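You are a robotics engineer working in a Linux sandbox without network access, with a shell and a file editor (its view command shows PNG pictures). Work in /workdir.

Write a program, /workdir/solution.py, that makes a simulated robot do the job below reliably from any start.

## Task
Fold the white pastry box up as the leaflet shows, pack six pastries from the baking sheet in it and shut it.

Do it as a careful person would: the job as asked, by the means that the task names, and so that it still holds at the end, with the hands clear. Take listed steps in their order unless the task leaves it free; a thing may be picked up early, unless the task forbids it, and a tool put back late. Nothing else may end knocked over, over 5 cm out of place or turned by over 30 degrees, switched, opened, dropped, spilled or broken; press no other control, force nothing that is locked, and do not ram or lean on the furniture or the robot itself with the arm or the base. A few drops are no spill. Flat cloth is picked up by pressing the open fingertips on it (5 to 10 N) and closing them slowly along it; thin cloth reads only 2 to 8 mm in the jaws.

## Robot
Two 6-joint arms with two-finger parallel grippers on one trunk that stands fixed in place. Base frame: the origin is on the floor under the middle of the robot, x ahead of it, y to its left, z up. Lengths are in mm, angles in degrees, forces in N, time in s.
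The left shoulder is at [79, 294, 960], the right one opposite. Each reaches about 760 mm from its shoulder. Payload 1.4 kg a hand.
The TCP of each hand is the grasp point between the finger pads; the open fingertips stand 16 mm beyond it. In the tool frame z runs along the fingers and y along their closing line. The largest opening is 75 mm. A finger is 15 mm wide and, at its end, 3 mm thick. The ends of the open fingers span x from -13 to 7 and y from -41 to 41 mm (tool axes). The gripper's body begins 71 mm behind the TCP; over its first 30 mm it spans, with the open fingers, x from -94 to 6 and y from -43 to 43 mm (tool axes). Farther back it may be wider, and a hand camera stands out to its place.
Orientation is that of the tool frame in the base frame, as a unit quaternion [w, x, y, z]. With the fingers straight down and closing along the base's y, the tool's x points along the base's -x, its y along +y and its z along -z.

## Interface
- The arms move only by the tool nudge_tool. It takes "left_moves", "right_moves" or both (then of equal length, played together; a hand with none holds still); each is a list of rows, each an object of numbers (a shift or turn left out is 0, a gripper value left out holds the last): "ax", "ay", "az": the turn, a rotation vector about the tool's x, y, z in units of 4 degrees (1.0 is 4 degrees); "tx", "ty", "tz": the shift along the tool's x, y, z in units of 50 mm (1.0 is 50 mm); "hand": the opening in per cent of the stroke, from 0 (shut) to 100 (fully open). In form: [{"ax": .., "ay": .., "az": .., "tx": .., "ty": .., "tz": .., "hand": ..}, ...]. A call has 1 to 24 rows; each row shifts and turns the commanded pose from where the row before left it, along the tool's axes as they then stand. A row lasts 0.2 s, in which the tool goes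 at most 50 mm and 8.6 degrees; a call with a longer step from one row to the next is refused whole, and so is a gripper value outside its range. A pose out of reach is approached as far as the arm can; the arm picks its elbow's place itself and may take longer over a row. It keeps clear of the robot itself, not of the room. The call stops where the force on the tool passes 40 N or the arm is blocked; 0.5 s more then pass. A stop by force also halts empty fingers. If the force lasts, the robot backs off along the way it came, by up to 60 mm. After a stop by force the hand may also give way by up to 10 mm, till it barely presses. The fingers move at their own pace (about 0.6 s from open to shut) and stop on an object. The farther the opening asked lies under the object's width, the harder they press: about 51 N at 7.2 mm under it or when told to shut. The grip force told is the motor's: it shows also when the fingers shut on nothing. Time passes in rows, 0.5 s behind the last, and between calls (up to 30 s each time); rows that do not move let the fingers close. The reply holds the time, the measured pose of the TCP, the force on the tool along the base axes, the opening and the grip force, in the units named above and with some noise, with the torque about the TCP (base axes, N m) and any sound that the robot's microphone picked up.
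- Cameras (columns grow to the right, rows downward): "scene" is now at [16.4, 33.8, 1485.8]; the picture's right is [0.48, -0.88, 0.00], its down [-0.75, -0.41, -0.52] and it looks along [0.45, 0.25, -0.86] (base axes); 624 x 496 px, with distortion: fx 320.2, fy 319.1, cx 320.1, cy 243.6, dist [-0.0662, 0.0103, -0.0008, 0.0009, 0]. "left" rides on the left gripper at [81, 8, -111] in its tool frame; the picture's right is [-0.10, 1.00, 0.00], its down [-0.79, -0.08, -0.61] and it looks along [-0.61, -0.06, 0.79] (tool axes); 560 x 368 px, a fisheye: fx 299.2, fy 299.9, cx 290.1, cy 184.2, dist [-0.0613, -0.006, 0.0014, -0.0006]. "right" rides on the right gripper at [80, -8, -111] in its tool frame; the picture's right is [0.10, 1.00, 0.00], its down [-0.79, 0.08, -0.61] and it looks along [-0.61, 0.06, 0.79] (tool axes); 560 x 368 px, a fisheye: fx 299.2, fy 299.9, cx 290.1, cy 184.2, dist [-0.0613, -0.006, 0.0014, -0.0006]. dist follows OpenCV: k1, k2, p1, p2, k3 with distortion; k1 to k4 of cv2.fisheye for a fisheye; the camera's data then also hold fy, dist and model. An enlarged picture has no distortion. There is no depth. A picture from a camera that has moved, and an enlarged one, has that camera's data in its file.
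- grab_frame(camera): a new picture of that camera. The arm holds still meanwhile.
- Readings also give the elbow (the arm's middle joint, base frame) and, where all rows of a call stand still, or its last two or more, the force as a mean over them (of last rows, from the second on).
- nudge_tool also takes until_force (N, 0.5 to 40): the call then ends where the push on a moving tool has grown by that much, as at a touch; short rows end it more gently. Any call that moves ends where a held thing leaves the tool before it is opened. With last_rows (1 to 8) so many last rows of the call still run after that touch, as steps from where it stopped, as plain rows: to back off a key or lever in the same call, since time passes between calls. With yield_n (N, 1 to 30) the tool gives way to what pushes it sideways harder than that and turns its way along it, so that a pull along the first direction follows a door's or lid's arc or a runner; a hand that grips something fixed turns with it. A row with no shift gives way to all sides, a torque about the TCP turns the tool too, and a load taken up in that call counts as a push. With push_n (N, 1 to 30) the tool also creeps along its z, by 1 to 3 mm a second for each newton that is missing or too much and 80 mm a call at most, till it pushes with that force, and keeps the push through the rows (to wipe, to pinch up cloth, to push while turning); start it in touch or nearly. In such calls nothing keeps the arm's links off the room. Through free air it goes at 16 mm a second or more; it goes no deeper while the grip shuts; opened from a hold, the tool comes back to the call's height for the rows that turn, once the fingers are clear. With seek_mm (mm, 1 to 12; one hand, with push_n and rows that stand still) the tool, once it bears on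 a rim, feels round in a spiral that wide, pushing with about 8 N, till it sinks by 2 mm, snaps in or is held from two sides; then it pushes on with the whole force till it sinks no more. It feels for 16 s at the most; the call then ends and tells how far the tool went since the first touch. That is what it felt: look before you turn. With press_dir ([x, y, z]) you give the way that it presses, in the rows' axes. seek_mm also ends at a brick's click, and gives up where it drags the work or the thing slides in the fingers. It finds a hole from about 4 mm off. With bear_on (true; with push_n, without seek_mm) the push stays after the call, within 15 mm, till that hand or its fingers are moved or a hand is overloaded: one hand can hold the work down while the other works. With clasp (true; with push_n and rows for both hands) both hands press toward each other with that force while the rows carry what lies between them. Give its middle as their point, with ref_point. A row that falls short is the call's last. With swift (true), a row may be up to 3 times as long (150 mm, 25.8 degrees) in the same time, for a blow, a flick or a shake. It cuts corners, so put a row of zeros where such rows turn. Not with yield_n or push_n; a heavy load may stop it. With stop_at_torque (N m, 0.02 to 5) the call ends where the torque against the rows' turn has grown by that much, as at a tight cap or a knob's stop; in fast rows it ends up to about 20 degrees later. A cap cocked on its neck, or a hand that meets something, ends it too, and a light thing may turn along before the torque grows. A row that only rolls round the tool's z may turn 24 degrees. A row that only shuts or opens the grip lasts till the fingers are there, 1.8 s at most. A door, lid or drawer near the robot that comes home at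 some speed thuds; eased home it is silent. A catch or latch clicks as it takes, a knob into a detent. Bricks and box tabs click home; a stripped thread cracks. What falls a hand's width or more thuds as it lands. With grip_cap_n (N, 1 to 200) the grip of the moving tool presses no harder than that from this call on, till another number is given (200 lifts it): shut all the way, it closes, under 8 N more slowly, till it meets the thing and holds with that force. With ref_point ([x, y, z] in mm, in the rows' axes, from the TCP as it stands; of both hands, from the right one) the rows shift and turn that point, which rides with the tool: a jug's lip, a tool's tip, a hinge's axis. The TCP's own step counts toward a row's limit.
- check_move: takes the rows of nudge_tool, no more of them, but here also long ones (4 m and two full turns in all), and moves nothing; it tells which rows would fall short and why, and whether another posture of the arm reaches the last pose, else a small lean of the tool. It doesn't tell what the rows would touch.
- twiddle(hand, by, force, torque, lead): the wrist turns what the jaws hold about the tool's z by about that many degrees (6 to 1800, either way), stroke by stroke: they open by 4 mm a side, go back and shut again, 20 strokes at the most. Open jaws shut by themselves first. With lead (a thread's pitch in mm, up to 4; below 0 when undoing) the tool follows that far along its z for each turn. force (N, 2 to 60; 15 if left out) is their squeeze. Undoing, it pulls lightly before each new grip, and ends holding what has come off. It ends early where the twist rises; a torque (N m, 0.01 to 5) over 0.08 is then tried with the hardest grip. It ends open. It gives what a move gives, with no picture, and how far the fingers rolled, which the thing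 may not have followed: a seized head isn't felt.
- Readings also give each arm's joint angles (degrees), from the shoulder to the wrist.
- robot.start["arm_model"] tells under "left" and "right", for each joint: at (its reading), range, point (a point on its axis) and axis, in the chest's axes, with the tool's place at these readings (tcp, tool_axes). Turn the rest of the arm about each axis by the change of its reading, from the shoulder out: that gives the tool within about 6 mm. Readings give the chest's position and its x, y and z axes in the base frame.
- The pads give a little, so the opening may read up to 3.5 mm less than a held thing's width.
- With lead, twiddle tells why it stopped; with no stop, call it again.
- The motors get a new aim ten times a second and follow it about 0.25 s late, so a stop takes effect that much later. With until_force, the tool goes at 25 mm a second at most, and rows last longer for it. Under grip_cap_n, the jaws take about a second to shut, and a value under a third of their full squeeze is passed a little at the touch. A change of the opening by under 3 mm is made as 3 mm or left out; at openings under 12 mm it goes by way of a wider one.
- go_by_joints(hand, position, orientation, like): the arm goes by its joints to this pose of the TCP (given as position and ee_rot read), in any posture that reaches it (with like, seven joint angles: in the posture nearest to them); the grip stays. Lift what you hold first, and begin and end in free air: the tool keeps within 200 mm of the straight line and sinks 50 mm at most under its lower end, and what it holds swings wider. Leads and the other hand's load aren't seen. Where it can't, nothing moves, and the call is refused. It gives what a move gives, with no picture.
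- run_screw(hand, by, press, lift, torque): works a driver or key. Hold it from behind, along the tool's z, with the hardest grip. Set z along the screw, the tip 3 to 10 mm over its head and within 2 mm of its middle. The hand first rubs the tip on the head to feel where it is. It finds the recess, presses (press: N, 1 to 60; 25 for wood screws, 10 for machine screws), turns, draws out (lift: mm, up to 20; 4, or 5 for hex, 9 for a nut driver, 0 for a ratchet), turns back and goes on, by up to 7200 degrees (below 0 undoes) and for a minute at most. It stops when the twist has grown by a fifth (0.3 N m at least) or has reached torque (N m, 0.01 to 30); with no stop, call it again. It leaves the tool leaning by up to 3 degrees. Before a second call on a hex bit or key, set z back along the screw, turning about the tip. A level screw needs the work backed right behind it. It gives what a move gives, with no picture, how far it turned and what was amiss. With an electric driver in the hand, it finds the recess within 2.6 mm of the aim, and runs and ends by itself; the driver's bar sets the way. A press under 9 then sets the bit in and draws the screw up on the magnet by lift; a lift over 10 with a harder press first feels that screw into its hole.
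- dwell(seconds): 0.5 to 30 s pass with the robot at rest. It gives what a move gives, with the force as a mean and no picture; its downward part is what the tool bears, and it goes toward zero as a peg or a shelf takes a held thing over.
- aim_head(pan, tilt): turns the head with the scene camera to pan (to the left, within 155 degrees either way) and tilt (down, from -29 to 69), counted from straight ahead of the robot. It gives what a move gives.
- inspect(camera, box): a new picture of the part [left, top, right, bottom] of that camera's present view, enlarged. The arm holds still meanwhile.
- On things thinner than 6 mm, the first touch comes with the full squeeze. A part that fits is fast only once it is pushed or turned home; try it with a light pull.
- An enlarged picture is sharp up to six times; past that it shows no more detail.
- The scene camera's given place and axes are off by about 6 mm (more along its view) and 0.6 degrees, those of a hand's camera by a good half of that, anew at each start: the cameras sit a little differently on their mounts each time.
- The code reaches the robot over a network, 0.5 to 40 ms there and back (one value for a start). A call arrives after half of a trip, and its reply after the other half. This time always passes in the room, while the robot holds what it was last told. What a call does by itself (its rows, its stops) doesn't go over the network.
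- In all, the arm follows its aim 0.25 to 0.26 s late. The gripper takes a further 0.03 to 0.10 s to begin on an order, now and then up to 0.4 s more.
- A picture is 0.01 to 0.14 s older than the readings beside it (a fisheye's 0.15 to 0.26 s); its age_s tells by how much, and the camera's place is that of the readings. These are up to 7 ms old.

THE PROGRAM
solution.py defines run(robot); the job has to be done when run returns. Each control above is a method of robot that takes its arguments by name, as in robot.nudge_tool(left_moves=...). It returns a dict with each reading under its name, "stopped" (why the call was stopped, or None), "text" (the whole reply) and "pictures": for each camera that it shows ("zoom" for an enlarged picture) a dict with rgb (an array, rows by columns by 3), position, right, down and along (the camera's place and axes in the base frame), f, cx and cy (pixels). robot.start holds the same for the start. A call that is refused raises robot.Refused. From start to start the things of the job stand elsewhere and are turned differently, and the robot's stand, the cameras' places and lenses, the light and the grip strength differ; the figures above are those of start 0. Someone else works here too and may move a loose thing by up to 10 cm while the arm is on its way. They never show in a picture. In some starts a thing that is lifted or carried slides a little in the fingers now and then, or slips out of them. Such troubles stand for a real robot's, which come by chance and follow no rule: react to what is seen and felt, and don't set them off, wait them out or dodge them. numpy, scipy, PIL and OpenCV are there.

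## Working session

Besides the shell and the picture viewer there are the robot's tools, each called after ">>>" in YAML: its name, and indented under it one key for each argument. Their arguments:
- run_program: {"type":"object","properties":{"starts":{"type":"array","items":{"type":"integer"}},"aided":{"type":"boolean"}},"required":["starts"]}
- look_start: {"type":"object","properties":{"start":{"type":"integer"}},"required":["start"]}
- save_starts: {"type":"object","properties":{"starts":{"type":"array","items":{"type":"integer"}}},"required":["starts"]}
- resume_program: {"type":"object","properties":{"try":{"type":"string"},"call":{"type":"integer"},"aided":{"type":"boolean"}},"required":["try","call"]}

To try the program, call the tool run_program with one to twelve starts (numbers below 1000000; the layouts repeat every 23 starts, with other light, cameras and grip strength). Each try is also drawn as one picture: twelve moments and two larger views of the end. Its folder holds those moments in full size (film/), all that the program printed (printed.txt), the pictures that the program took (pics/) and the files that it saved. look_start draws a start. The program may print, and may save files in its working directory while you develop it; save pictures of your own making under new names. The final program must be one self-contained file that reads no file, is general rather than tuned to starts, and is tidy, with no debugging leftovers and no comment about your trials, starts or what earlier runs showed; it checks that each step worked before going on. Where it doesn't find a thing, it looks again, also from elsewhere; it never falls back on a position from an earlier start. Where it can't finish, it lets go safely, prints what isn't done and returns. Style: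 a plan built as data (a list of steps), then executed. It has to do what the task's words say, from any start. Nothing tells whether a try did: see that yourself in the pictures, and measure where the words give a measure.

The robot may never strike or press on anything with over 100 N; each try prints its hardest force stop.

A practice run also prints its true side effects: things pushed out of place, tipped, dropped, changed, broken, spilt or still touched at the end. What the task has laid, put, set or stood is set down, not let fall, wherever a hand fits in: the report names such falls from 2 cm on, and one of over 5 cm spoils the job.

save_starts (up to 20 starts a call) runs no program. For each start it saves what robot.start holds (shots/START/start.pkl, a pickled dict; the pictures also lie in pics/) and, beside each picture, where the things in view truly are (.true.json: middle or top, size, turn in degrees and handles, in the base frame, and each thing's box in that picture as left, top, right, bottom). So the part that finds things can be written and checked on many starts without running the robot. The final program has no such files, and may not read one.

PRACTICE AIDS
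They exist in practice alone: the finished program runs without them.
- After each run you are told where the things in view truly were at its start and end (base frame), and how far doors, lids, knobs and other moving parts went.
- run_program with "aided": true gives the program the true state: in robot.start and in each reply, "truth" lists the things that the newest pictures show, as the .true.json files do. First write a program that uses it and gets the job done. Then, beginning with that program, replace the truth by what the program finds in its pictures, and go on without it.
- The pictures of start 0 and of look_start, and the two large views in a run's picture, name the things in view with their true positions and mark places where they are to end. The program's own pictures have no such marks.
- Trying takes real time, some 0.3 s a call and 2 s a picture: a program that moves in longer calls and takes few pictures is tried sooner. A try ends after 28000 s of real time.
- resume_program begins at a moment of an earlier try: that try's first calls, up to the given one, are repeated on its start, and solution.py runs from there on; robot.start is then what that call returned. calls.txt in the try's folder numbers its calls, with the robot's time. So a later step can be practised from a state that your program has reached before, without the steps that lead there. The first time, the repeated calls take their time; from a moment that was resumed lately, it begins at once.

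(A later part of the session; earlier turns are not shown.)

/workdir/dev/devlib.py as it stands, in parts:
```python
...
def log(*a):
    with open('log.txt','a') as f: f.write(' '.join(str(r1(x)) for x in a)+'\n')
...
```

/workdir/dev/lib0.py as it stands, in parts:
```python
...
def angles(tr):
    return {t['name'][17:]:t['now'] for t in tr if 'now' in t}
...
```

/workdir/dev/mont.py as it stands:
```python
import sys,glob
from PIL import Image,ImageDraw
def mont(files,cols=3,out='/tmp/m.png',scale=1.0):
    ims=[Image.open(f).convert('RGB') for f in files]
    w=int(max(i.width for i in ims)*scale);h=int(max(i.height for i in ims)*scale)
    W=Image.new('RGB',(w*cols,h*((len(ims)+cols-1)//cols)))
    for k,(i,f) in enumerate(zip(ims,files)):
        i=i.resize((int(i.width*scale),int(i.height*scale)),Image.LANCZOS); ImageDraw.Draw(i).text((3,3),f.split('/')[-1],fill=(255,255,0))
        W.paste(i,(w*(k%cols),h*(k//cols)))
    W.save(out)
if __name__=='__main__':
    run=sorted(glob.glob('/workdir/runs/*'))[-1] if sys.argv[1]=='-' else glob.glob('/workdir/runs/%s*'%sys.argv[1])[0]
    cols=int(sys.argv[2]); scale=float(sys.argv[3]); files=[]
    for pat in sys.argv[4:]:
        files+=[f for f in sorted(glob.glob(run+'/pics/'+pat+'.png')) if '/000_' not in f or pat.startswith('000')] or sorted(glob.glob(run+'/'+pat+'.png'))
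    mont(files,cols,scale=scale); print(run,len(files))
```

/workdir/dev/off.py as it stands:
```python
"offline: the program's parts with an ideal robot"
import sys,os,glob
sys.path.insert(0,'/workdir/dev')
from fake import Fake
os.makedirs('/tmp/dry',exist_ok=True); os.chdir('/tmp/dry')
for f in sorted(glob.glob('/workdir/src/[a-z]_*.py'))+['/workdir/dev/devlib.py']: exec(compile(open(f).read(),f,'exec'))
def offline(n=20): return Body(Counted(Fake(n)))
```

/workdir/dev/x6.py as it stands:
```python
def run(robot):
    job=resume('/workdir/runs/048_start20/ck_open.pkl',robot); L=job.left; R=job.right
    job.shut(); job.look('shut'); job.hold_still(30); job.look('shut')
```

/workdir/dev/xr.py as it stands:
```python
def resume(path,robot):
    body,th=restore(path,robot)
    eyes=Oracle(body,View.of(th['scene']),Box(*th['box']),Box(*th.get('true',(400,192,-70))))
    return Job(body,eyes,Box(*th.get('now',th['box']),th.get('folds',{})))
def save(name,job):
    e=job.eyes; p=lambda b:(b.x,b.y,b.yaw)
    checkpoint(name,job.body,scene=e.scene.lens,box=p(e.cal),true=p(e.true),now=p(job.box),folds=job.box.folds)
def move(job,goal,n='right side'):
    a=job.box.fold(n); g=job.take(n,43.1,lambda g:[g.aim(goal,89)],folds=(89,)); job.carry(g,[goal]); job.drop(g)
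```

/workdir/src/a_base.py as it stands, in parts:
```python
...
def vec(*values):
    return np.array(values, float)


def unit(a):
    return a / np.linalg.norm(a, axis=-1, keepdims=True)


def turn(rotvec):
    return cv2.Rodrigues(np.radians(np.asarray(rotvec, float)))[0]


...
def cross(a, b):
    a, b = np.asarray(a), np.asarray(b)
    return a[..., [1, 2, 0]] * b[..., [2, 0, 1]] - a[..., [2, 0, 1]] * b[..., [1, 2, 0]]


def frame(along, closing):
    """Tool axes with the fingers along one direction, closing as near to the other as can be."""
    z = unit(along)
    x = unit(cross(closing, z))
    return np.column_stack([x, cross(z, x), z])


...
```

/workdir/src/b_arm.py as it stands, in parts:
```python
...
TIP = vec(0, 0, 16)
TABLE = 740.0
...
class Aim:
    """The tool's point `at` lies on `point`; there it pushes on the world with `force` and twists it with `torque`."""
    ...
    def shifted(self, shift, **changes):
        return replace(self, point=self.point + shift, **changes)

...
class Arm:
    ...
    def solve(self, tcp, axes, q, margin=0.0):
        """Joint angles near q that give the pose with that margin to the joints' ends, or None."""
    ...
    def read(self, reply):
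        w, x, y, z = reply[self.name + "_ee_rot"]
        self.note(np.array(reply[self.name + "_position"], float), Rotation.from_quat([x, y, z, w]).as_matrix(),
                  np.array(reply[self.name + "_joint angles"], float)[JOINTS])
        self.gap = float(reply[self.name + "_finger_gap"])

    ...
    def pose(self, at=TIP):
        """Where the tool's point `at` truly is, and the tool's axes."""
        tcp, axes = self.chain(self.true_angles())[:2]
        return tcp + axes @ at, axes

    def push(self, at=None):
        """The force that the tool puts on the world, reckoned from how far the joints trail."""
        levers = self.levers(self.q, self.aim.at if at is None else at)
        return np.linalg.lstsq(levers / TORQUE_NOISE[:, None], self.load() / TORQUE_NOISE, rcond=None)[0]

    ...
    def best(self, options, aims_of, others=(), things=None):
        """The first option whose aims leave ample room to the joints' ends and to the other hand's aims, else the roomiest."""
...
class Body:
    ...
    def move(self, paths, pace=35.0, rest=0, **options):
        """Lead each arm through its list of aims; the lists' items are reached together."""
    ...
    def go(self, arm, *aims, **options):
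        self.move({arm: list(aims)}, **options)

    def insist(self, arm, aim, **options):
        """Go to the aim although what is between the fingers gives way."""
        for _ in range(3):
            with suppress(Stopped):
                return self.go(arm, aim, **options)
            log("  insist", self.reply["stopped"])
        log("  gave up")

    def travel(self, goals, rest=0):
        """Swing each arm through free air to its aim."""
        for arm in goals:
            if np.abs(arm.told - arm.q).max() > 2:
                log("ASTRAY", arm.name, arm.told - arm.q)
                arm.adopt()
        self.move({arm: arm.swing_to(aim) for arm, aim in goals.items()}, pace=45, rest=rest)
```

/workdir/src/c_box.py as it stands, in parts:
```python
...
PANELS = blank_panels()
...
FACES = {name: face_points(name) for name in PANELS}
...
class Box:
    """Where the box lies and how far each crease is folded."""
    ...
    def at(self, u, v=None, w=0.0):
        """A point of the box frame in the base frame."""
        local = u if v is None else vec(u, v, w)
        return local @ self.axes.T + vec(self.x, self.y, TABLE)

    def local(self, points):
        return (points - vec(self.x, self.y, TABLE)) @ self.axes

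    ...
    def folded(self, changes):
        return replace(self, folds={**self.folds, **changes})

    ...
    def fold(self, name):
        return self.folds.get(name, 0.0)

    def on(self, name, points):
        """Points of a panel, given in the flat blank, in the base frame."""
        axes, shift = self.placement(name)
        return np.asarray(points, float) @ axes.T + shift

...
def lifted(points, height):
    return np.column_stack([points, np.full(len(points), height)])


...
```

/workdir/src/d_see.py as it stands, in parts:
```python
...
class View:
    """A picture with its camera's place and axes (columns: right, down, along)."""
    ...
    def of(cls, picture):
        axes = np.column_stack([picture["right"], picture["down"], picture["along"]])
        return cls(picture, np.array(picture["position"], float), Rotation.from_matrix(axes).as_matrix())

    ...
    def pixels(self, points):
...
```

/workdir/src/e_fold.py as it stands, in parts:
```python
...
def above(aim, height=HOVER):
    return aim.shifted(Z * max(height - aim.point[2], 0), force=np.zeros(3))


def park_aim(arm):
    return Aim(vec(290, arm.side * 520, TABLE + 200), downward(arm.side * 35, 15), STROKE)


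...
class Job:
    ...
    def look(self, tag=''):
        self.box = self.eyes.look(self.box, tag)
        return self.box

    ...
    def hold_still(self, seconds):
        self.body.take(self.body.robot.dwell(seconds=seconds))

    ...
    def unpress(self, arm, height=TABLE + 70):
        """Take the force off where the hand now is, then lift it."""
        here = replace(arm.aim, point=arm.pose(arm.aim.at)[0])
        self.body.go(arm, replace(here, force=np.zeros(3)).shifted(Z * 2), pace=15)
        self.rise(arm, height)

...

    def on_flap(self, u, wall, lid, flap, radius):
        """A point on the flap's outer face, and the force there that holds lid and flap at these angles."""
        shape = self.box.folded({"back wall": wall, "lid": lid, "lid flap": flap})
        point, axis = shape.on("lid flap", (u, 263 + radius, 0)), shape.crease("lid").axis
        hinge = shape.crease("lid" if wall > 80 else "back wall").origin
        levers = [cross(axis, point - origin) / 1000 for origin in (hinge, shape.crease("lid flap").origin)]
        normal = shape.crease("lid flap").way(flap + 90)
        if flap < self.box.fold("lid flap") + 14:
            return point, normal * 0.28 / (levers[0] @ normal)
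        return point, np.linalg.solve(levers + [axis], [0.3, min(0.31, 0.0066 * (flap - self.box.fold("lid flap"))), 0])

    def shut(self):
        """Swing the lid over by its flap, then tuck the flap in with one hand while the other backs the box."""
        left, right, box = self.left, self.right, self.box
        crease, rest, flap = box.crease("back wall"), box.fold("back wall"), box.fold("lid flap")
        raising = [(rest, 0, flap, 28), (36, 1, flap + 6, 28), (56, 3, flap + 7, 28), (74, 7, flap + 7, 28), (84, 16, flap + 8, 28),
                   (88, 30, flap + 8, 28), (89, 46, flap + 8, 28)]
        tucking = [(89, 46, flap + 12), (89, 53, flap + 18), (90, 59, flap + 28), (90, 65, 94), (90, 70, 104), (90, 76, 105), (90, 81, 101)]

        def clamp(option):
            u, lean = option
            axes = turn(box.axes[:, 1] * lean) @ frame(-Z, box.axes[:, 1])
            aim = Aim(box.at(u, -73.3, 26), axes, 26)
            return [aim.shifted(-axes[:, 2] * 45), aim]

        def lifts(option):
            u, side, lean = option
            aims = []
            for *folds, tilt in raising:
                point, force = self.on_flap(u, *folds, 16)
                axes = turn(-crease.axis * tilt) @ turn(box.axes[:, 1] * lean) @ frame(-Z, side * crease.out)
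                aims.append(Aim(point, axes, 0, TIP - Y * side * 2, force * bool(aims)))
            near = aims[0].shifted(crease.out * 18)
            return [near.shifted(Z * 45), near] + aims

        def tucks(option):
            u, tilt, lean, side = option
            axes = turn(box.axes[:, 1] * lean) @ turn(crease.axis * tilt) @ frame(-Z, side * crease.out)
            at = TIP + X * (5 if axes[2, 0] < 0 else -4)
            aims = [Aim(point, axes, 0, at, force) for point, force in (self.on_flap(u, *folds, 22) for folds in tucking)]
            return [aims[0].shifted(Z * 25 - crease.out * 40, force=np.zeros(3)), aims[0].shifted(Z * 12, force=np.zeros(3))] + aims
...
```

```bash
cd /workdir; dev/lg 'rs|ls|rfe|rbe|lfe|lbe|fw|wt|iw'; cd dev; python3 mont.py - 5 0.6 '*_zoom'
```

```text
04:08
  shut (-35, 50, -30, 1) (50, 1, -12) 25
   (36, 1, 59.2, 28) miss [-3.4 -6.2 -2.5] F [-0.9 -1.2  0.8] [-0.  -2.5 -0.3]
[389 701s]  lift: [405.1 242.3   7.4] tilt 0 bw?=16 llw?=90 l=6 lf=54 rlw=91
   (56, 3, 60.2, 28) miss [-4.1 -6.  -5.7] F [-0.9 -0.4  0.9] [ 0.  -2.3 -1.3]
[391 703s]  lift: [405.1 242.3   7.4] tilt 0 bw?=16 llw?=90 l=11 lf=54 rlw=91
   (74, 7, 60.2, 28) miss [-3.6 -1.1 -8.5] F [-1.1 -0.5  1.2] [-0.  -1.7 -2.1]
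[393 705s]  lift: [405.1 242.3   7.4] tilt 0 bw?=16 llw?=90 l=11 lf=54 rlw=91
   (84, 16, 61.2, 28) miss [-3.8  2.7 -8.3] F [-0.8 -0.4 -0.8] [-0.  -1.1 -3.1]
[395 707s]  lift: [405.1 242.3   7.4] tilt 0 bw?=16 llw=90 l=14 lf=54 rlw=91
[397 709s]  free: [404.9 241.8   7.1] tilt 0 bw?=16 llw?=90 l=14 lf=54 rlw=91
   (88, 30, 61.2, 28) miss [-4.5  4.  -9.1] F [-1.1  0.6 -0.7] [ 0.  -0.  -3.3]
[399 711s]  lift: [404.8 241.9   7.1] tilt 0 bw?=16 llw=90 l=34 lf=54 rlw=91
   (89, 46, 61.2, 28) miss [ -6.2  11.  -13.1] F [-0.9  0.4 -0.1] [ 0.   0.9 -3.2]
[401 712s]  lift: [404.9 241.5   7.2] tilt 0 bw?=16 llw?=90 l=52 lf=54 rlw=91
[404 716s]  both: [403.6 244.4   6.7] tilt 0 bw?=16 llw=90 l=55 lf=54 rlw=91
[406 718s]  handed: [403.6 244.4   6.7] tilt 0 bw?=16 llw=90 l=55 lf=54 rlw=91
[409 724s]  backed: [404.9 243.    7.2] tilt 0 bw=91 llw=90 l=55 lf=57 rlw?=91
   (89, 53, 71.2) miss [ -4.1  -4.4 -10.7] [-2.4  4.7 -0.4] F [ 0.   3.8 -2.2] [-0.7 -4.2 -0.7] [ 0.   3.3 -4.2]
[411 726s]  tuck: [405.7 241.7   8. ] tilt 0 bw=91 llw?=90 l=63 lf=58 rlw?=91
   (90, 59, 81.2) miss [ -3.9  -5.3 -13.2] [-2.4  4.6 -0.5] F [-0.2  6.9 -2.5] [-0.6 -7.5 -1.9] [ 0.1  6.7 -5. ]
[413 727s]  tuck: [405.7 241.4   7.9] tilt 0 bw=91 llw?=90 l=72 lf=64 rlw?=91
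   (90, 65, 94) miss [ -5.3  -9.2 -18. ] [-2.3  4.4 -0.4] F [-0.6 11.  -2.5] [ -0.5 -11.7  -3.4] [ 0.1 10.9 -5.3]
[415 728s]  tuck: [405.4 240.4   7.7] tilt 0 bw=91 llw?=90 l=80 lf=66 rlw?=91
   (90, 70, 104) miss [ -5.7 -10.5 -10. ] [-1.7  4.7 -0.5] F [ 0.1 16.2 -3.6] [ -0.7 -14.2  -3.9] [ 0.1 13.4 -4.8]
[417 729s]  tuck: [405.4 240.4   7.7] tilt 0 bw=91 llw?=90 l=82 lf=58 rlw?=91
   (90, 76, 105) miss [-5.5 -9.8  3. ] [-2.1  4.7 -0.4] F [ 2.5 21.7 -6.2] [ -0.6 -14.8  -4.2] [ 0.1 13.9 -3.4]
[419 730s]  tuck: [405.4 240.4   7.7] tilt 0 bw=91 llw?=90 l=83 lf=56 rlw?=91
   (90, 81, 101) miss [-4.5 -5.8 15. ] [-2.   5.8 -0.6] F [ 3.3 23.3 -6.9] [ -0.6 -15.   -4.4] [ 0.1 14.  -2.1]
[421 731s]  tuck: [406.1 241.4   7.7] tilt 0 bw=90 llw=90 l=84 lf=53 rlw?=91
[423 736s]  tucked: [407.4 241.    7.8] tilt 0 bw=53 llw=90 l=49 lf=47 rlw=91
[427 754s]  pressed: [471.2  93.1  15.7] tilt 0 bw=65 llw=90 l=63 lf=47 rlw=91
[432 756s] shut: [471.3  89.3  15.1] tilt 0 bw=63 llw=90 l=56 lf=47 rlw=91
[436 787s] shut: [471.3  89.3  15.1] tilt 0 bw=63 llw=90 l=56 lf=47 rlw=91
/workdir/runs/049_start20 25
```

View /tmp/m.png

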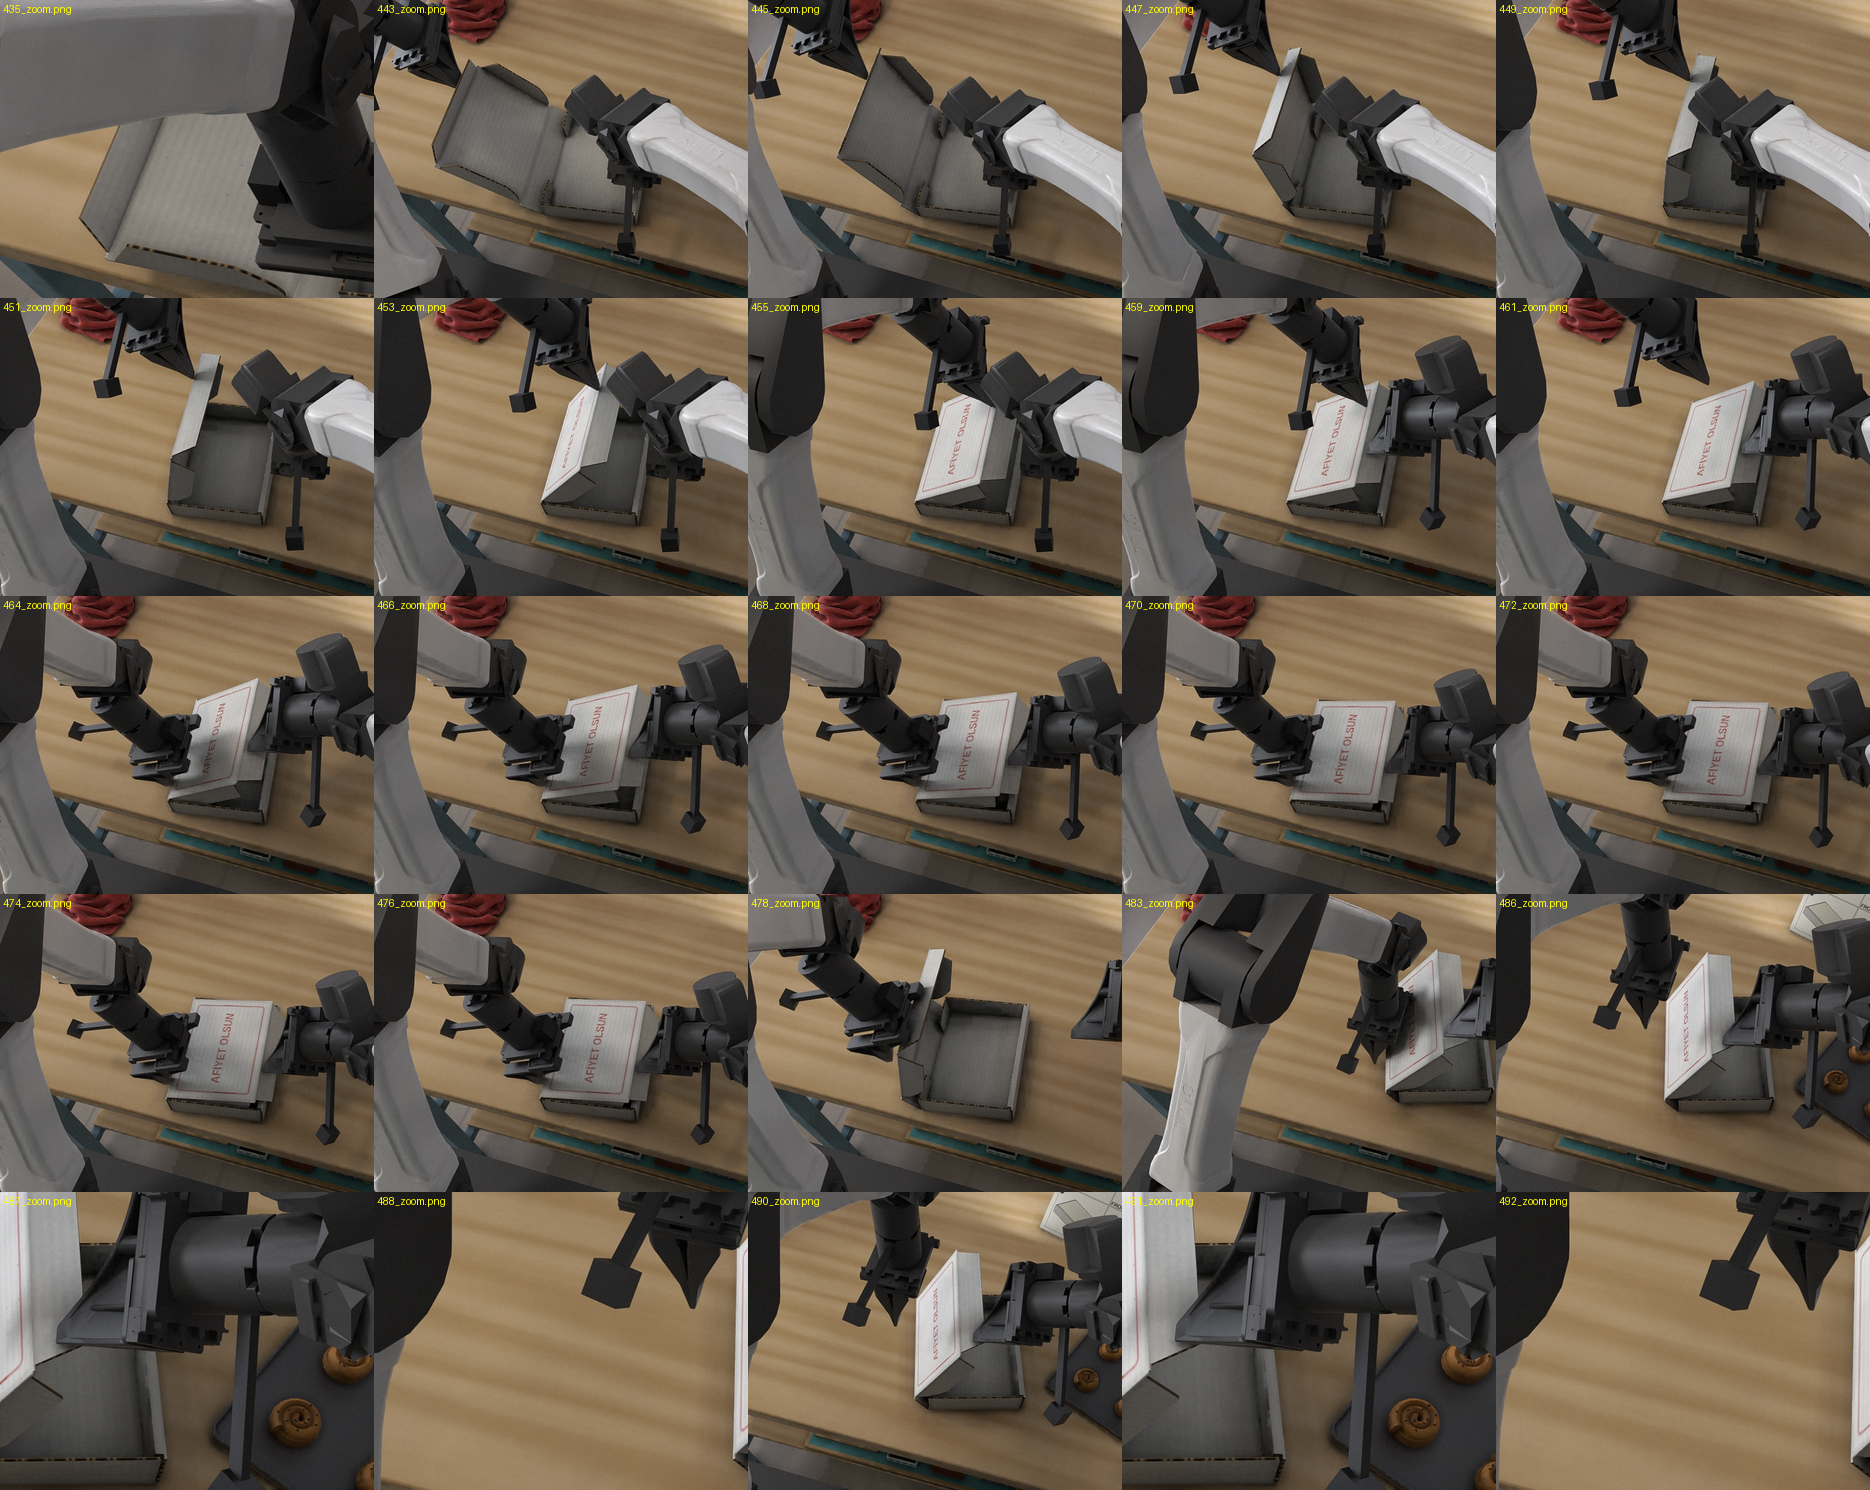

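```bash
cd /workdir; python3 - <<'E'
s=open('src/b_arm.py').read()
s=s.replace('''    def travel(self, goals, rest=0):
''','''    def guide(self, arm, aim, drift, ways, rounds=2, pace=12):
        """Go to the aim and make up what the tool misses it by along those ways; returns the new allowance."""
        for _ in range(rounds):
            self.insist(arm, aim.shifted(drift), pace=pace)
            miss = ways @ (arm.pose(aim.at)[0] - aim.point)
            drift = drift - 0.8 * miss @ ways
            log('      miss', miss, 'drift', ways @ drift)
            if np.linalg.norm(miss) < 3:
                break
        return drift

    def travel(self, goals, rest=0):
''')
open('src/b_arm.py','w').write(s)
s=open('src/e_fold.py').read()
i=s.index('    def on_flap(')
s=s[:i]+'''    def on_flap(self, u, wall, lid, flap, radius):
        """A point on the flap's outer face, and the force there that holds lid and flap at these angles."""
        shape = self.box.folded({"back wall": wall, "lid": lid, "lid flap": flap})
        point, axis = shape.on("lid flap", (u, 263 + radius, 0)), shape.crease("lid").axis
        hinge = shape.crease("lid" if wall > 80 else "back wall").origin
        levers = [cross(axis, point - origin) / 1000 for origin in (hinge, shape.crease("lid flap").origin)]
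        normal = shape.crease("lid flap").way(flap + 90)
        if flap < self.box.fold("lid flap") + 10:
            return point, normal * 0.2 / (levers[0] @ normal)
        return point, np.linalg.solve(levers + [axis], [0.22, min(0.31, 0.0066 * (flap - self.box.fold("lid flap"))), 0])

    def shut(self):
        """Swing the lid over by its flap, then tuck the flap in with one hand while the other backs the box."""
        left, right, box = self.left, self.right, self.box
        crease, rest, flap = box.crease("back wall"), box.fold("back wall"), box.fold("lid flap")
        raising = [(rest, 0), (28, 3), (44, 7), (60, 10), (76, 11), (88, 14), (90, 27), (90, 41), (90, 53)]
        plane = np.array([crease.out, Z])

        def clamp(option):
            u, lean = option
            axes = turn(box.axes[:, 1] * lean) @ frame(-Z, box.axes[:, 1])
            aim = Aim(box.at(u, -73.3, 26), axes, 26)
            return [aim.shifted(-axes[:, 2] * 45), aim]

        def lifts(option):
            u, side, lean = option
            axes = turn(-crease.axis * 28) @ turn(box.axes[:, 1] * lean) @ frame(-Z, side * crease.out)
            aims = [Aim(point, axes, 0, TIP - Y * side * 2, force) for point, force in (self.on_flap(u, *folds, flap + 2, 16) for folds in raising)]
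            near = aims[0].shifted(crease.out * 18, force=np.zeros(3))
            return [near.shifted(Z * 45), near] + aims

        def tucking(option, lid, bent):
            u, tilt, lean, side = option
            axes = turn(box.axes[:, 1] * lean) @ turn(crease.axis * tilt) @ frame(-Z, side * crease.out)
            point, force = self.on_flap(u, 90, lid, bent, 23)
            return Aim(point, axes, 0, TIP + X * (5 if axes[2, 0] < 0 else -4), force)

        def tucks(option):
            first = tucking(option, 53, flap)
            return [first.shifted(Z * 25 - crease.out * 40, force=np.zeros(3)), first, tucking(option, 80, 104)]

        def backing(tilt, force):
            axes = turn(-crease.axis * tilt) @ frame(-Z, cross(-Z, crease.out))
            return Aim(box.at(tuck[0], 78, 44), axes, 50, vec(-19, 0, -2), -force * (crease.out + 0.3 * Z))

        def backs(tilt):
            return [backing(tilt, 0).shifted(Z * 70 + crease.out * 30), backing(tilt, 0).shifted(crease.out * 20), backing(tilt, 20)]

        over, held = clamp(right.best([(u, lean) for lean in (-35, -25, -45) for u in (-60, -40, -78)], clamp,
                                      things=box.on("left side", FACES["left side"])))
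        tuck = right.best([(-35, tilt, lean, side) for tilt in (50, 40) for lean in (-30, -15) for side in (1, -1)], tucks)
        lift = left.best([(u, side, lean) for lean in (-12, 0) for u in (65, 50) for side in (1, -1)], lifts, tucks(tuck)[:2])
        back = left.best([25, 35, 15], backs, tucks(tuck)[1:])
        log('  shut', tuck, lift, back)
        path = lifts(lift)
        self.body.travel({right: above(over, TABLE + 100), left: left.over(path[0], TABLE + 150)})
        self.body.go(right, over, held, pace=20)
        self.body.go(right, replace(held, gap=0), rest=1, grip_cap_n=40)
        self.body.go(right, replace(held, gap=0, force=-4 * Z), pace=10)
        self.body.go(left, *path[:2], pace=20)
        drift = self.body.guide(left, path[1], np.zeros(3), plane)
        for stage, aim in zip(raising[1:], path[3:]):
            drift = self.body.guide(left, aim, drift, plane, 1 + 2 * (stage == raising[-1]))
            log('  ', stage, 'F', left.push() @ box.axes, aim.force @ box.axes)
            if stage[0] in (60, 88, 90): self.look(' lift')
            if stage[0] == 88:
                away = held.shifted(Z * 12 - held.axes[:, 2] * 20)
                self.body.go(right, held, held, held, away, away.shifted(Z * 20 + crease.out * -90))
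        lid = self.look(' lid').fold("lid")
        box = self.box = self.box.folded({"lid flap": flap})
        first = tucking(tuck, lid, flap)
        near = first.shifted(-unit(first.force) * 8, force=np.zeros(3))
        self.body.travel({right: tucks(tuck)[0]})
        drift = self.body.guide(right, near, np.zeros(3), plane)
        self.look(' near')
        self.body.go(right, first.shifted(drift, force=np.zeros(3)), pace=8)
        self.body.move({right: [first.shifted(drift)], left: [left.aim.shifted(Z * 10, force=np.zeros(3))]}, pace=6)
        self.body.go(left, left.aim.shifted(Z * 30 + crease.out * 60), pace=20)
        self.look(' handed')
        self.body.travel({left: backs(back)[0]})
        self.body.go(left, backs(back)[1], backing(back, 0.5), pace=15)
        self.look(' backed')
        hinge = box.folded({"back wall": 90}).crease("lid").origin
        for stage in [(lid + 2, flap + 12), (lid + 4, 78), (lid + 6, 88), (lid + 8, 97), (69, 100), (75, 101)]:
            aim = tucking(tuck, *stage)
            way = unit(cross(crease.axis, aim.point - hinge))
            self.body.move({right: [aim.shifted(drift)], left: [backing(back, aim.force @ crease.out)]}, pace=8)
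            miss = right.pose(aim.at)[0] - aim.point
            drift = drift - 0.8 * (miss @ way) * way
            log('  ', vec(*stage), 'miss', miss @ box.axes, left.miss() @ box.axes, 'F', right.push() @ box.axes, aim.force @ box.axes, 'at', box.local(right.pose(aim.at)[0]))
            self.look(' tuck')
        for extra in (0, 2, 4, 6, 8):
            aim = tucking(tuck, 82, 101)
            aim = aim.shifted(drift, force=aim.force + extra * crease.out - 1.5 * Z)
            self.body.move({right: [aim], left: [backing(back, aim.force @ crease.out)]}, pace=6)
            log('  ', extra, 'F', right.push() @ box.axes, aim.force @ box.axes, 'at', box.local(right.pose(aim.at)[0]))
            self.look(' down')
            if box.local(right.pose(aim.at)[0])[2] < 50:
                break
        here = replace(aim, point=right.pose(aim.at)[0], force=-2 * Z)
        out = here.shifted(Z * 10 - crease.out * 18, force=np.zeros(3))
        self.body.move({right: [here, out], left: [backing(back, 0.5)]}, pace=8)
        self.look(' tucked')
        home = replace(here, point=box.at(tuck[0], -48, 46), force=-Z * 15)
        self.body.go(right, out.shifted(Z * 35), home.shifted(Z * 42, force=np.zeros(3)), pace=20)
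        self.body.go(right, home.shifted(Z * 20, force=np.zeros(3)), home.shifted(Z * 12, force=-5 * Z), home, pace=8)
        self.body.go(left, backing(back, 5), pace=8)
        self.hold_still(8)
        self.look(' pressed')
        self.body.go(left, backing(back, 0), *backs(back)[1::-1], pace=15)
        self.unpress(right, TABLE + 100)
        self.body.travel({left: park_aim(left), right: park_aim(right)})
'''
open('src/e_fold.py','w').write(s)
E
dev/mk xr.py x6.py && python3 dev/fake.py 20;grep -E '!!|shut|tuck \(' /tmp/dry/log.txt | cut -c1-200
```

```text
built
dry ok 41 calls 249 rows 70 s; cpu 0.7
  shut (-35, 50, -30, 1) (50, 1, -12) 25
  !! call 20: hands 2 table 151 plate 81
  !! call 21: hands 3 table 157 plate 90
  !! call 22: hands 0 table 157 plate 82
  !! call 23: hands 2 table 170 plate 82
  !! call 24: hands 0 table 185 plate 82
  !! call 25: hands 0 table 130 plate 82
  !! call 26: hands 1 table 55 plate 82
  !! call 27: hands 3 table 60 plate 80
  !! call 28: hands 3 table 60 plate 80
  !! call 29: hands 3 table 60 plate 77
  !! call 30: hands 4 table 59 plate 77
  !! call 31: hands 7 table 57 plate 78
look shut
look shut
```

```bash
cd /workdir; python3 - <<'E'
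s=open('src/e_fold.py').read()
s=s.replace('''        lid = self.look(' lid').fold("lid")
''','''        self.box = self.box.folded({"back wall": 90, "lid": 53})
        lid = self.look(' lid').fold("lid")
''')
open('src/e_fold.py','w').write(s)
E
dev/mk xr.py x6.py && python3 dev/fake.py 20;grep -E '!!|shut|tuck \(' /tmp/dry/log.txt | cut -c1-200
```

```text
built
dry ok 41 calls 219 rows 64 s; cpu 0.6
  shut (-35, 50, -30, 1) (50, 1, -12) 25
look shut
look shut
```

>>> resume_program:
  try: "048_start20"
  call: 381
  aided: true

```text
start 20: the program ran to its end; ended at 800 s after 66 calls; force stops 0; side effects: none; picture: runs/050_start20/film.png
truly, at the start (base frame, mm): white pastry box middle [400.0, 192.0, 741.0], turned -70.0 degrees; pastry middle [473.0, -276.0, 753.0], turned -50.0 degrees; white pastry box inside top [402.0, 192.0, 743.0], turned -70.0 degrees; pastry middle [435.0, -173.0, 753.0], turned -81.0 degrees; pastry middle [539.0, -135.0, 753.0], turned -74.0 degrees; pastry middle [468.0, -102.0, 753.0], turned 19.0 degrees; pastry middle [402.0, -243.0, 753.0], turned 92.0 degrees; pastry middle [506.0, -205.0, 753.0], turned 41.0 degrees; white pastry box inner wall middle [261.0, 142.0, 741.0], turned to -0.0 degrees (shut 90.0, open 0.0); white pastry box wall top middle [284.0, 150.0, 741.0], turned to -0.0 degrees (shut 90.0, open 0.0); white pastry box front wall middle [307.0, 159.0, 741.0], turned to -0.0 degrees (shut 90.0, open 0.0); white pastry box right front ear middle [347.0, 42.0, 741.0], turned to 0.0 degrees (shut 90.0, open 0.0); white pastry box right side middle [441.0, 76.0, 741.0], turned to 0.0 degrees (shut 90.0, open 0.0); white pastry box left front ear middle [264.0, 274.0, 741.0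], turned to -0.0 degrees (shut 90.0, open 0.0); white pastry box left side middle [359.0, 308.0, 741.0], turned to 0.0 degrees (shut 90.0, open 0.0); white pastry box back wall middle [493.0, 225.0, 741.0], turned to -0.0 degrees (shut 90.0, open 0.0)
truly, at the end (base frame, mm): white pastry box middle [408.0, 136.0, 741.0], turned 9.0 degrees; pastry middle [473.0, -276.0, 753.0], turned -50.0 degrees; white pastry box inside top [408.0, 138.0, 743.0], turned 9.0 degrees; pastry middle [435.0, -173.0, 753.0], turned -81.0 degrees; pastry middle [539.0, -135.0, 753.0], turned -74.0 degrees; pastry middle [468.0, -102.0, 753.0], turned 19.0 degrees; pastry middle [402.0, -243.0, 753.0], turned 92.0 degrees; pastry middle [506.0, -205.0, 753.0], turned 41.0 degrees; white pastry box lid flap middle [390.0, 252.0, 927.0], turned to 54.0 degrees (shut 90.0, open 0.0); white pastry box lid middle [390.0, 252.0, 845.0], turned to 31.3 degrees (shut 90.0, open 0.0); white pastry box left lid wing middle [296.0, 221.0, 850.0], turned to 89.9 degrees (shut 90.0, open 0.0); white pastry box right lid wing middle [488.0, 252.0, 850.0], turned to 91.4 degrees (shut 90.0, open 0.0); white pastry box back wall middle [394.0, 226.0, 758.0], turned to 48.9 degrees (shut 90.0, open 0.0); white pastry box left back ear middle [320.0, 197.0, 763.0], turned to 88.8 degrees (shut 90.0, open 0.0); white pastry box right back ear middle [473.0, 221.0, 763.0], turned to 88.9 degrees (shut 90.0, open 0.0); baking sheet middle [471.0, -189.0, 744.0], turned 65.0 degrees
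truly, parts that move: white pastry box inner wall turns from 90 (shut) to 0 (open) degrees: -0 at the start, -0 to 100.2 on the way, 99 at the end; white pastry box wall top turns from 90 (shut) to 0 (open) degrees: -0 at the start, -0 to 80.3 on the way, 79.9 at the end; white pastry box front wall turns from 90 (shut) to 0 (open) degrees: -0 at the start, -0 to 89.7 on the way, 89.4 at the end; white pastry box right front ear turns from 90 (shut) to 0 (open) degrees: 0 at the start, 0 to 0 on the way, 0 at the end; white pastry box right side turns from 90 (shut) to 0 (open) degrees: 0 at the start, 0 to 90 on the way, 90 at the end; white pastry box left front ear turns from 90 (shut) to 0 (open) degrees: -0 at the start, -0 to 89.6 on the way, 89.5 at the end; white pastry box left side turns from 90 (shut) to 0 (open) degrees: 0 at the start, 0 to 89.7 on the way, 89.7 at the end; white pastry box back wall turns from 90 (shut) to 0 (open) degrees: -0 at the start, -0 to 90.6 on the way, 48.9 at the end
```

```bash
cd /workdir; dev/lg 'rs|ls|rfe|rbe|lfe|lbe|fw|wt|iw|llw|rlw'; cd dev; python3 mont.py - 6 0.45 '*_zoom'
```

```text
04:17
  shut (-35, 50, -30, 1) (50, 1, -12) 25
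      miss [ 1.5 -3.5] drift [-1.2  2.8]
      miss [-4.5 -0.4] drift [2.3 3.2]
      miss [-0.2  3.2] drift [2.5 0.6]
   (28, 3) F [-0.  -1.3  0.1] [ 0.  -1.7  0.1]
      miss [ 0.8 -2.5] drift [1.9 2.6]
   (44, 7) F [-0.4 -1.1  0.6] [-0.  -1.6 -0.5]
      miss [ 2.6 -2.9] drift [-0.2  4.9]
   (60, 10) F [-0.8 -1.   0.8] [ 0.  -1.4 -1. ]
[393 706s]  lift: [405.5 243.3   7.3] tilt 0 bw?=16 l=11 lf=56
      miss [ 1.  -0.5] drift [-1.   5.4]
   (76, 11) F [-0.7 -0.6  0.2] [-0.  -1.1 -1.4]
      miss [ 2.3 -0.4] drift [-2.9  5.7]
   (88, 14) F [-0.5 -0.6 -0.6] [ 0.  -0.8 -1.9]
[396 709s]  lift: [405.5 243.3   7.3] tilt 0 bw?=16 l=12 lf=56
      miss [-0.7  0.6] drift [-2.3  5.2]
   (90, 27) F [-1.1  0.3 -0.4] [ 0.  -0.3 -2. ]
[399 713s]  lift: [405.5 238.4   6.7] tilt 0 bw?=16 l=26 lf=57
      miss [-0.6  1.1] drift [-1.8  4.3]
   (90, 41) F [-0.3  0.7 -1.4] [ 0.   0.2 -2. ]
[401 714s]  lift: [405.3 237.4   6.9] tilt 0 bw?=16 l=40 lf=57
      miss [-1.7 -0.2] drift [-0.4  4.4]
   (90, 53) F [-0.8  2.  -0.5] [-0.   0.6 -1.9]
[403 715s]  lift: [405.  238.2   6.7] tilt 0 bw?=16 l=53 lf=57
[404 715s]  lid: [404.9 238.4   6.9] tilt 0 bw?=90 l=53 lf=57
      miss [3.6 7.2] drift [-2.9 -5.8]
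      miss [-0.  -1.2] drift [-2.9 -4.8]
[408 720s]  near: [404.5 239.4   6.7] tilt 0 bw?=90 l=54 lf=57
[412 723s]  handed: [404.5 240.4   6.7] tilt 0 bw?=90 l=56 lf=59
[415 730s]  backed: [404.7 238.4   7.2] tilt 0 bw=91 l=55 lf=66
   [55.3 65.2] miss [-0.8 -3.8 -5.1] [-4.9  1.4 -1.4] F [-0.1  2.  -1. ] [-0.   1.2 -2.1] at [-35.8 -65.3 110.5]
[417 731s]  tuck: [404.7 238.1   7.2] tilt 0 bw=91 l=58 lf=72
   [57.3 78. ] miss [-0.7 -1.8 -1.2] [-4.7  1.2 -1.4] F [ 0.2  3.9 -1.7] [-0.   2.7 -2.7] at [-35.7 -63.1 105.4]
[419 732s]  tuck: [405.  237.7   7.7] tilt 0 bw=91 l=59 lf=82
   [59.3 88. ] miss [-7.6 10.   4.9] [ -4.8 -13.    1.1] F [-0.2  3.8 -1. ] [-0.1  6.  -3.9] at [-41.8 -51.  104. ]
[421 733s]  tuck: [411.3 178.3   6.9] tilt 0 bw=64 l=36 lf=58
   [61.3 97. ] miss [-25.5  20.9  -5.4] [-11.9 -34.5   3.8] F [0.  0.7 0.6] [-0.  10.  -5.1] at [-61.5 -98.1  87. ]
[423 735s]  tuck: [413.  141.2   7.3] tilt 0 bw=55 l=33 lf?=58
   [ 69. 100.] miss [-22.7  29.7  10. ] [-14.  -40.    3.7] F [ 0.7  1.8 -0.1] [-0.1 11.4 -4. ] at [ -61.1 -130.6   83.6]
[425 737s]  tuck: [413.  137.2   7.3] tilt 0 bw=55 l=33 lf?=58
   [ 75. 101.] miss [-20.5  33.3   9.3] [-16.7 -43.8   3.5] F [0.4 1.6 0.8] [-0.1 12.1 -2.8] at [ -59.4 -132.9   68.1]
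[427 739s]  tuck: [412.9 134.2   7.4] tilt 0 bw=55 l=33 lf?=58
   0 F [0.3 1.  0.4] [-0.1 12.3 -2.8] at [ -60.2 -135.9   41.9]
[429 740s]  down: [412.9 134.    7.4] tilt 0 bw=55 l=33 lf?=58
[431 744s]  tucked: [412.4 133.6   7.7] tilt 0 bw=49 l=32 lf?=58
[436 758s]  pressed: [412.4 133.6   7.7] tilt 0 bw=49 l=32 lf?=58
[443 769s] shut: [411.7 129.4   8. ] tilt 0 bw=49 l=31 lf=54
[447 800s] shut: [411.7 129.4   8. ] tilt 0 bw=49 l=31 lf=54
/workdir/runs/050_start20 25
```

View /tmp/m.png

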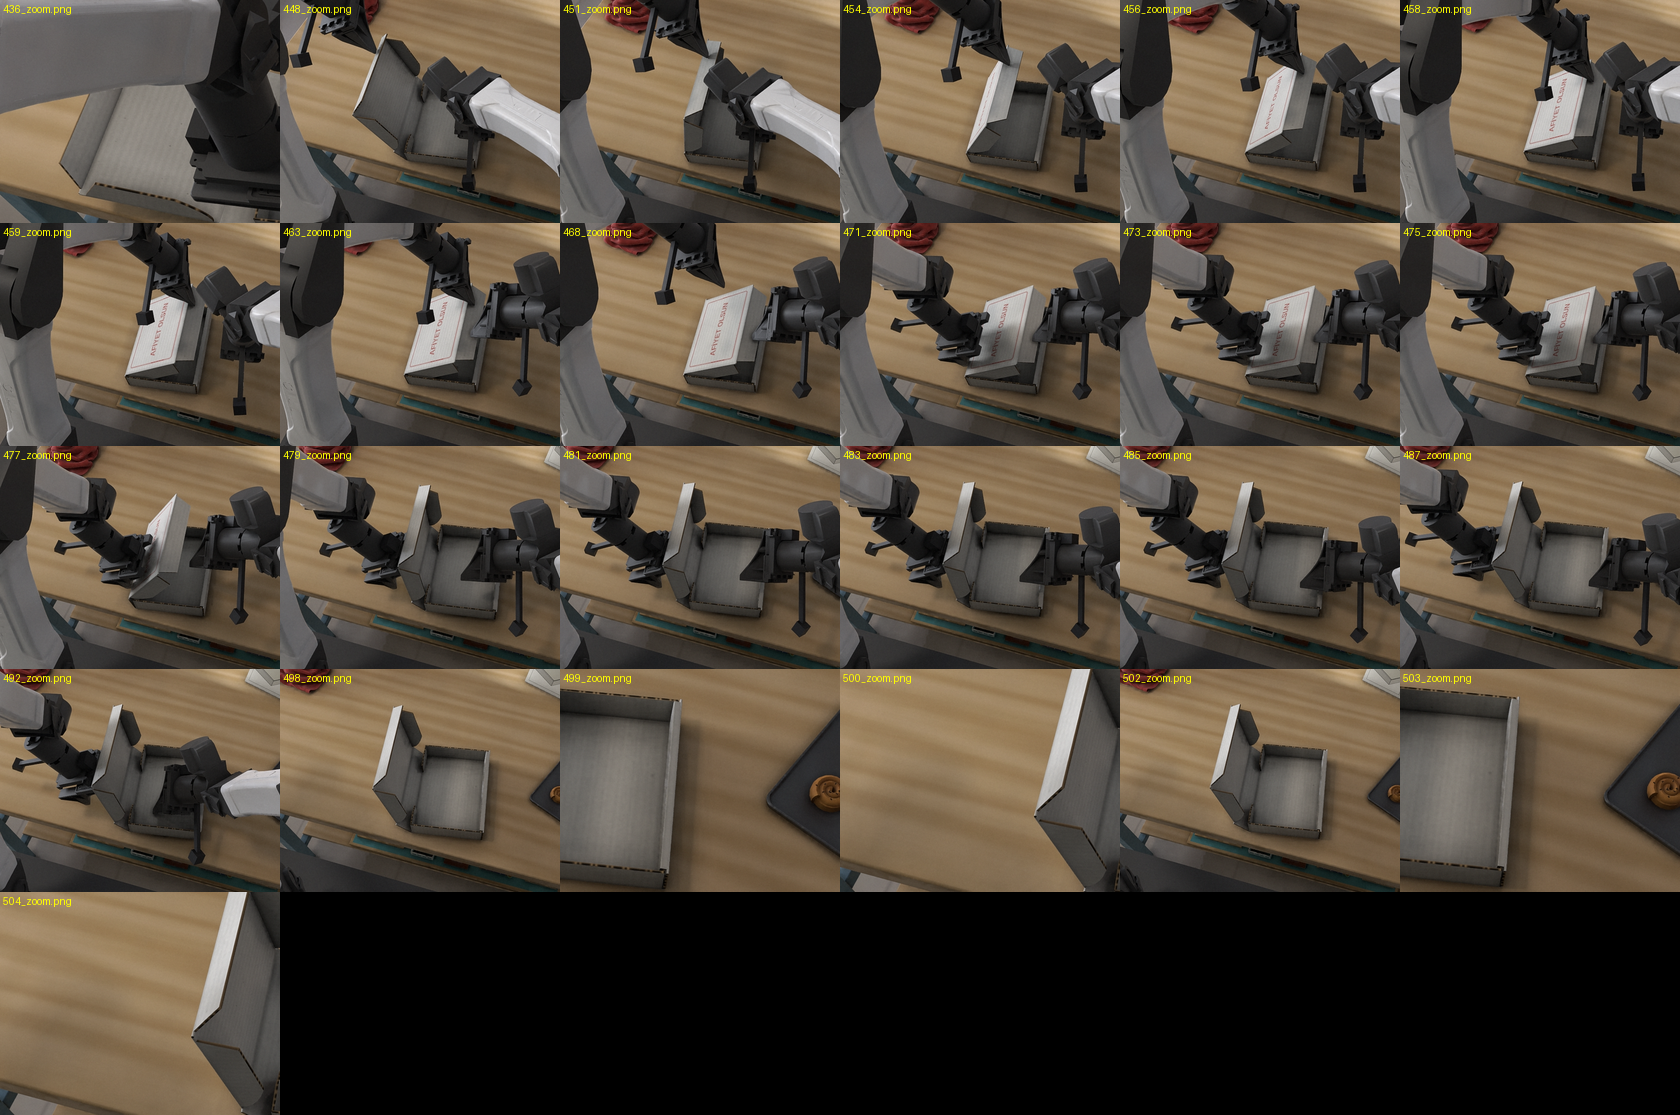

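```bash
cd /workdir/runs/050_start20; python3 - <<'E'
from PIL import Image
ims=[Image.open(f'pics/{n}_zoom.png').crop((280,110,480,330)).resize((600,660),Image.LANCZOS) for n in(463,468,475)]
W=Image.new('RGB',(1800,660))
for i,m in enumerate(ims): W.paste(m,(600*i,0))
W.save('/tmp/m.png')
E
ls; sed -n 405,420p calls.txt | cut -c1-200; cat pics/475_zoom.json | head -c 600
```

```text
calls.txt
film
film.png
log.txt
pics
printed.txt
solution.py
405 717.6 s nudge_tool
406 718.9 s nudge_tool
407 719.7 s nudge_tool
408 719.7 s inspect
409 720.5 s nudge_tool
410 721.6 s nudge_tool
411 723.0 s nudge_tool
412 723.0 s inspect
413 727.6 s nudge_tool
414 729.6 s nudge_tool
415 729.6 s inspect
416 730.6 s nudge_tool
417 730.6 s inspect
418 731.6 s nudge_tool
419 731.6 s inspect
420 732.6 s nudge_tool
{"position": [21.2, 18.1, 1484.5], "right": [0.2592, -0.9658, 0.0], "down": [-0.8363, -0.2245, -0.5002], "along": [0.4831, 0.1297, -0.8659], "f": 817.6, "cx": 488.8, "cy": 268.5, "age_s": 0.12}
```

View /tmp/m.png

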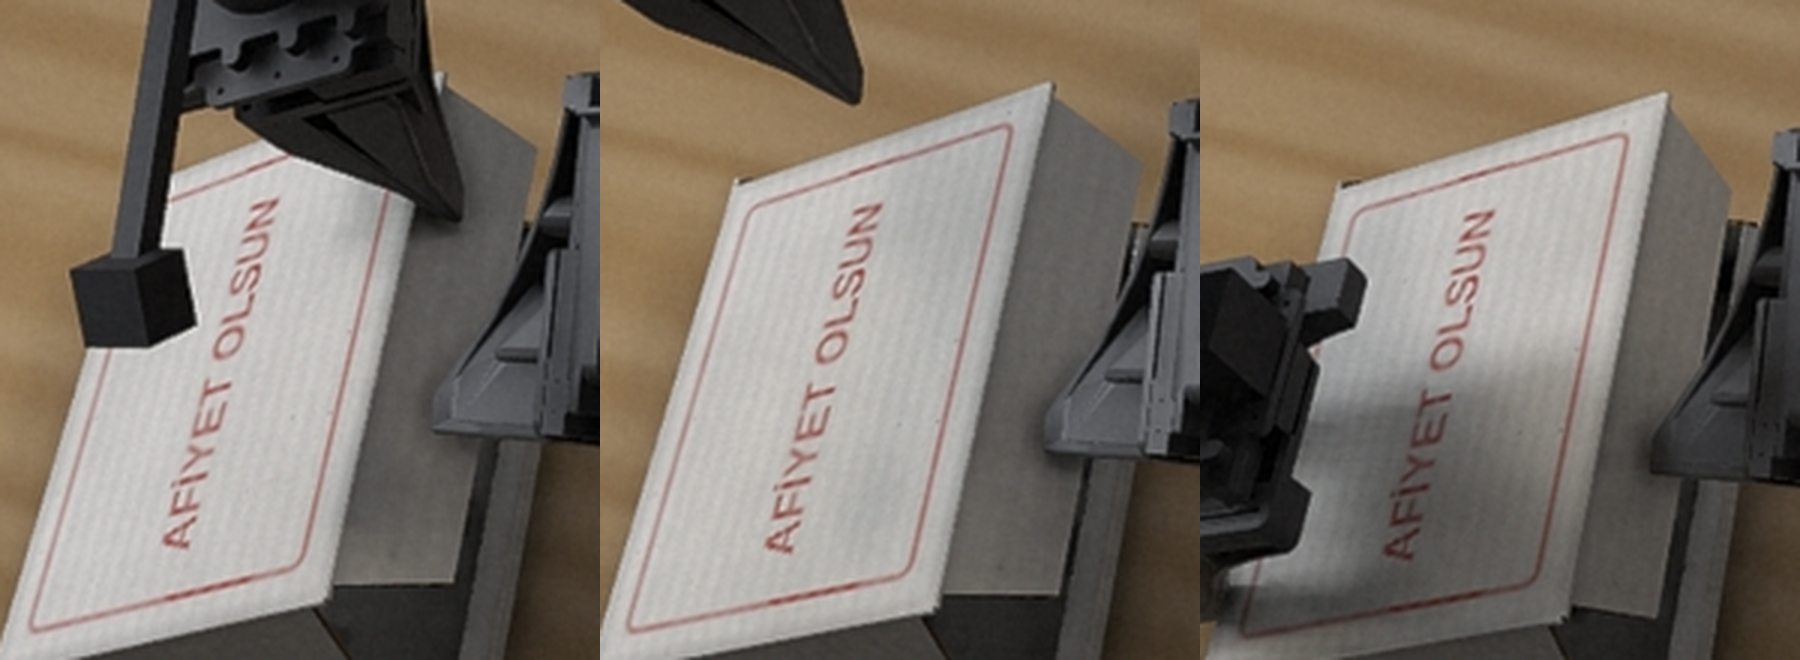

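```bash
cd /workdir; cat > dev/v10.py <<'E'
exec(open('/workdir/dev/off.py').read())
from PIL import Image
def load(run,n):
    d=json.load(open(f'/workdir/runs/{run}/pics/{n}.json')); d={k:(np.array(v) if isinstance(v,list) else v) for k,v in d.items()}
    d['rgb']=np.array(Image.open(f'/workdir/runs/{run}/pics/{n}.png').convert('RGB')); return View.of(d)
F={'right side':89,'left side':89,'front wall':90,'wall top':80,'inner wall':99,'back wall':90.6,'lid':59,'lid flap':82,'left lid wing':90,'right lid wing':91}
for e in('right front ear','left front ear','right back ear','left back ear'): F[e]=89
v=load('050_start20','475_zoom'); box=Box(405,237.7,7.7,F); ref=Box(405.3,238.7,7.7)
im=cv2.resize(v.rgb,None,fx=4,fy=4,interpolation=cv2.INTER_CUBIC)
for n,p in PANELS.items():
    px=v.pixels(box.on(n,lifted(p.outline,0)))
    if n in('lid','lid flap','left side','front wall','left lid wing'): cv2.polylines(im,[((px+.5)*4).astype(np.int32)],True,(0,255,0),1)
c=(v.pixels(ref.at(-35.7,-63.1,105.4))+.5)*4; cv2.circle(im,c.astype(int),5,(255,0,0),-1)
Image.fromarray(im[400:1600,700:2000]).save('/tmp/m.png')
th=pickle.load(open('/workdir/runs/048_start20/ck_open.pkl','rb'))['things']; print(th['box'],th['true'])
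E
python3 dev/v10.py
```

```text
(np.float64(404.71439054234344), np.float64(185.39690071439705), np.float64(-71.03161842530966)) (400, 192, -70)
```

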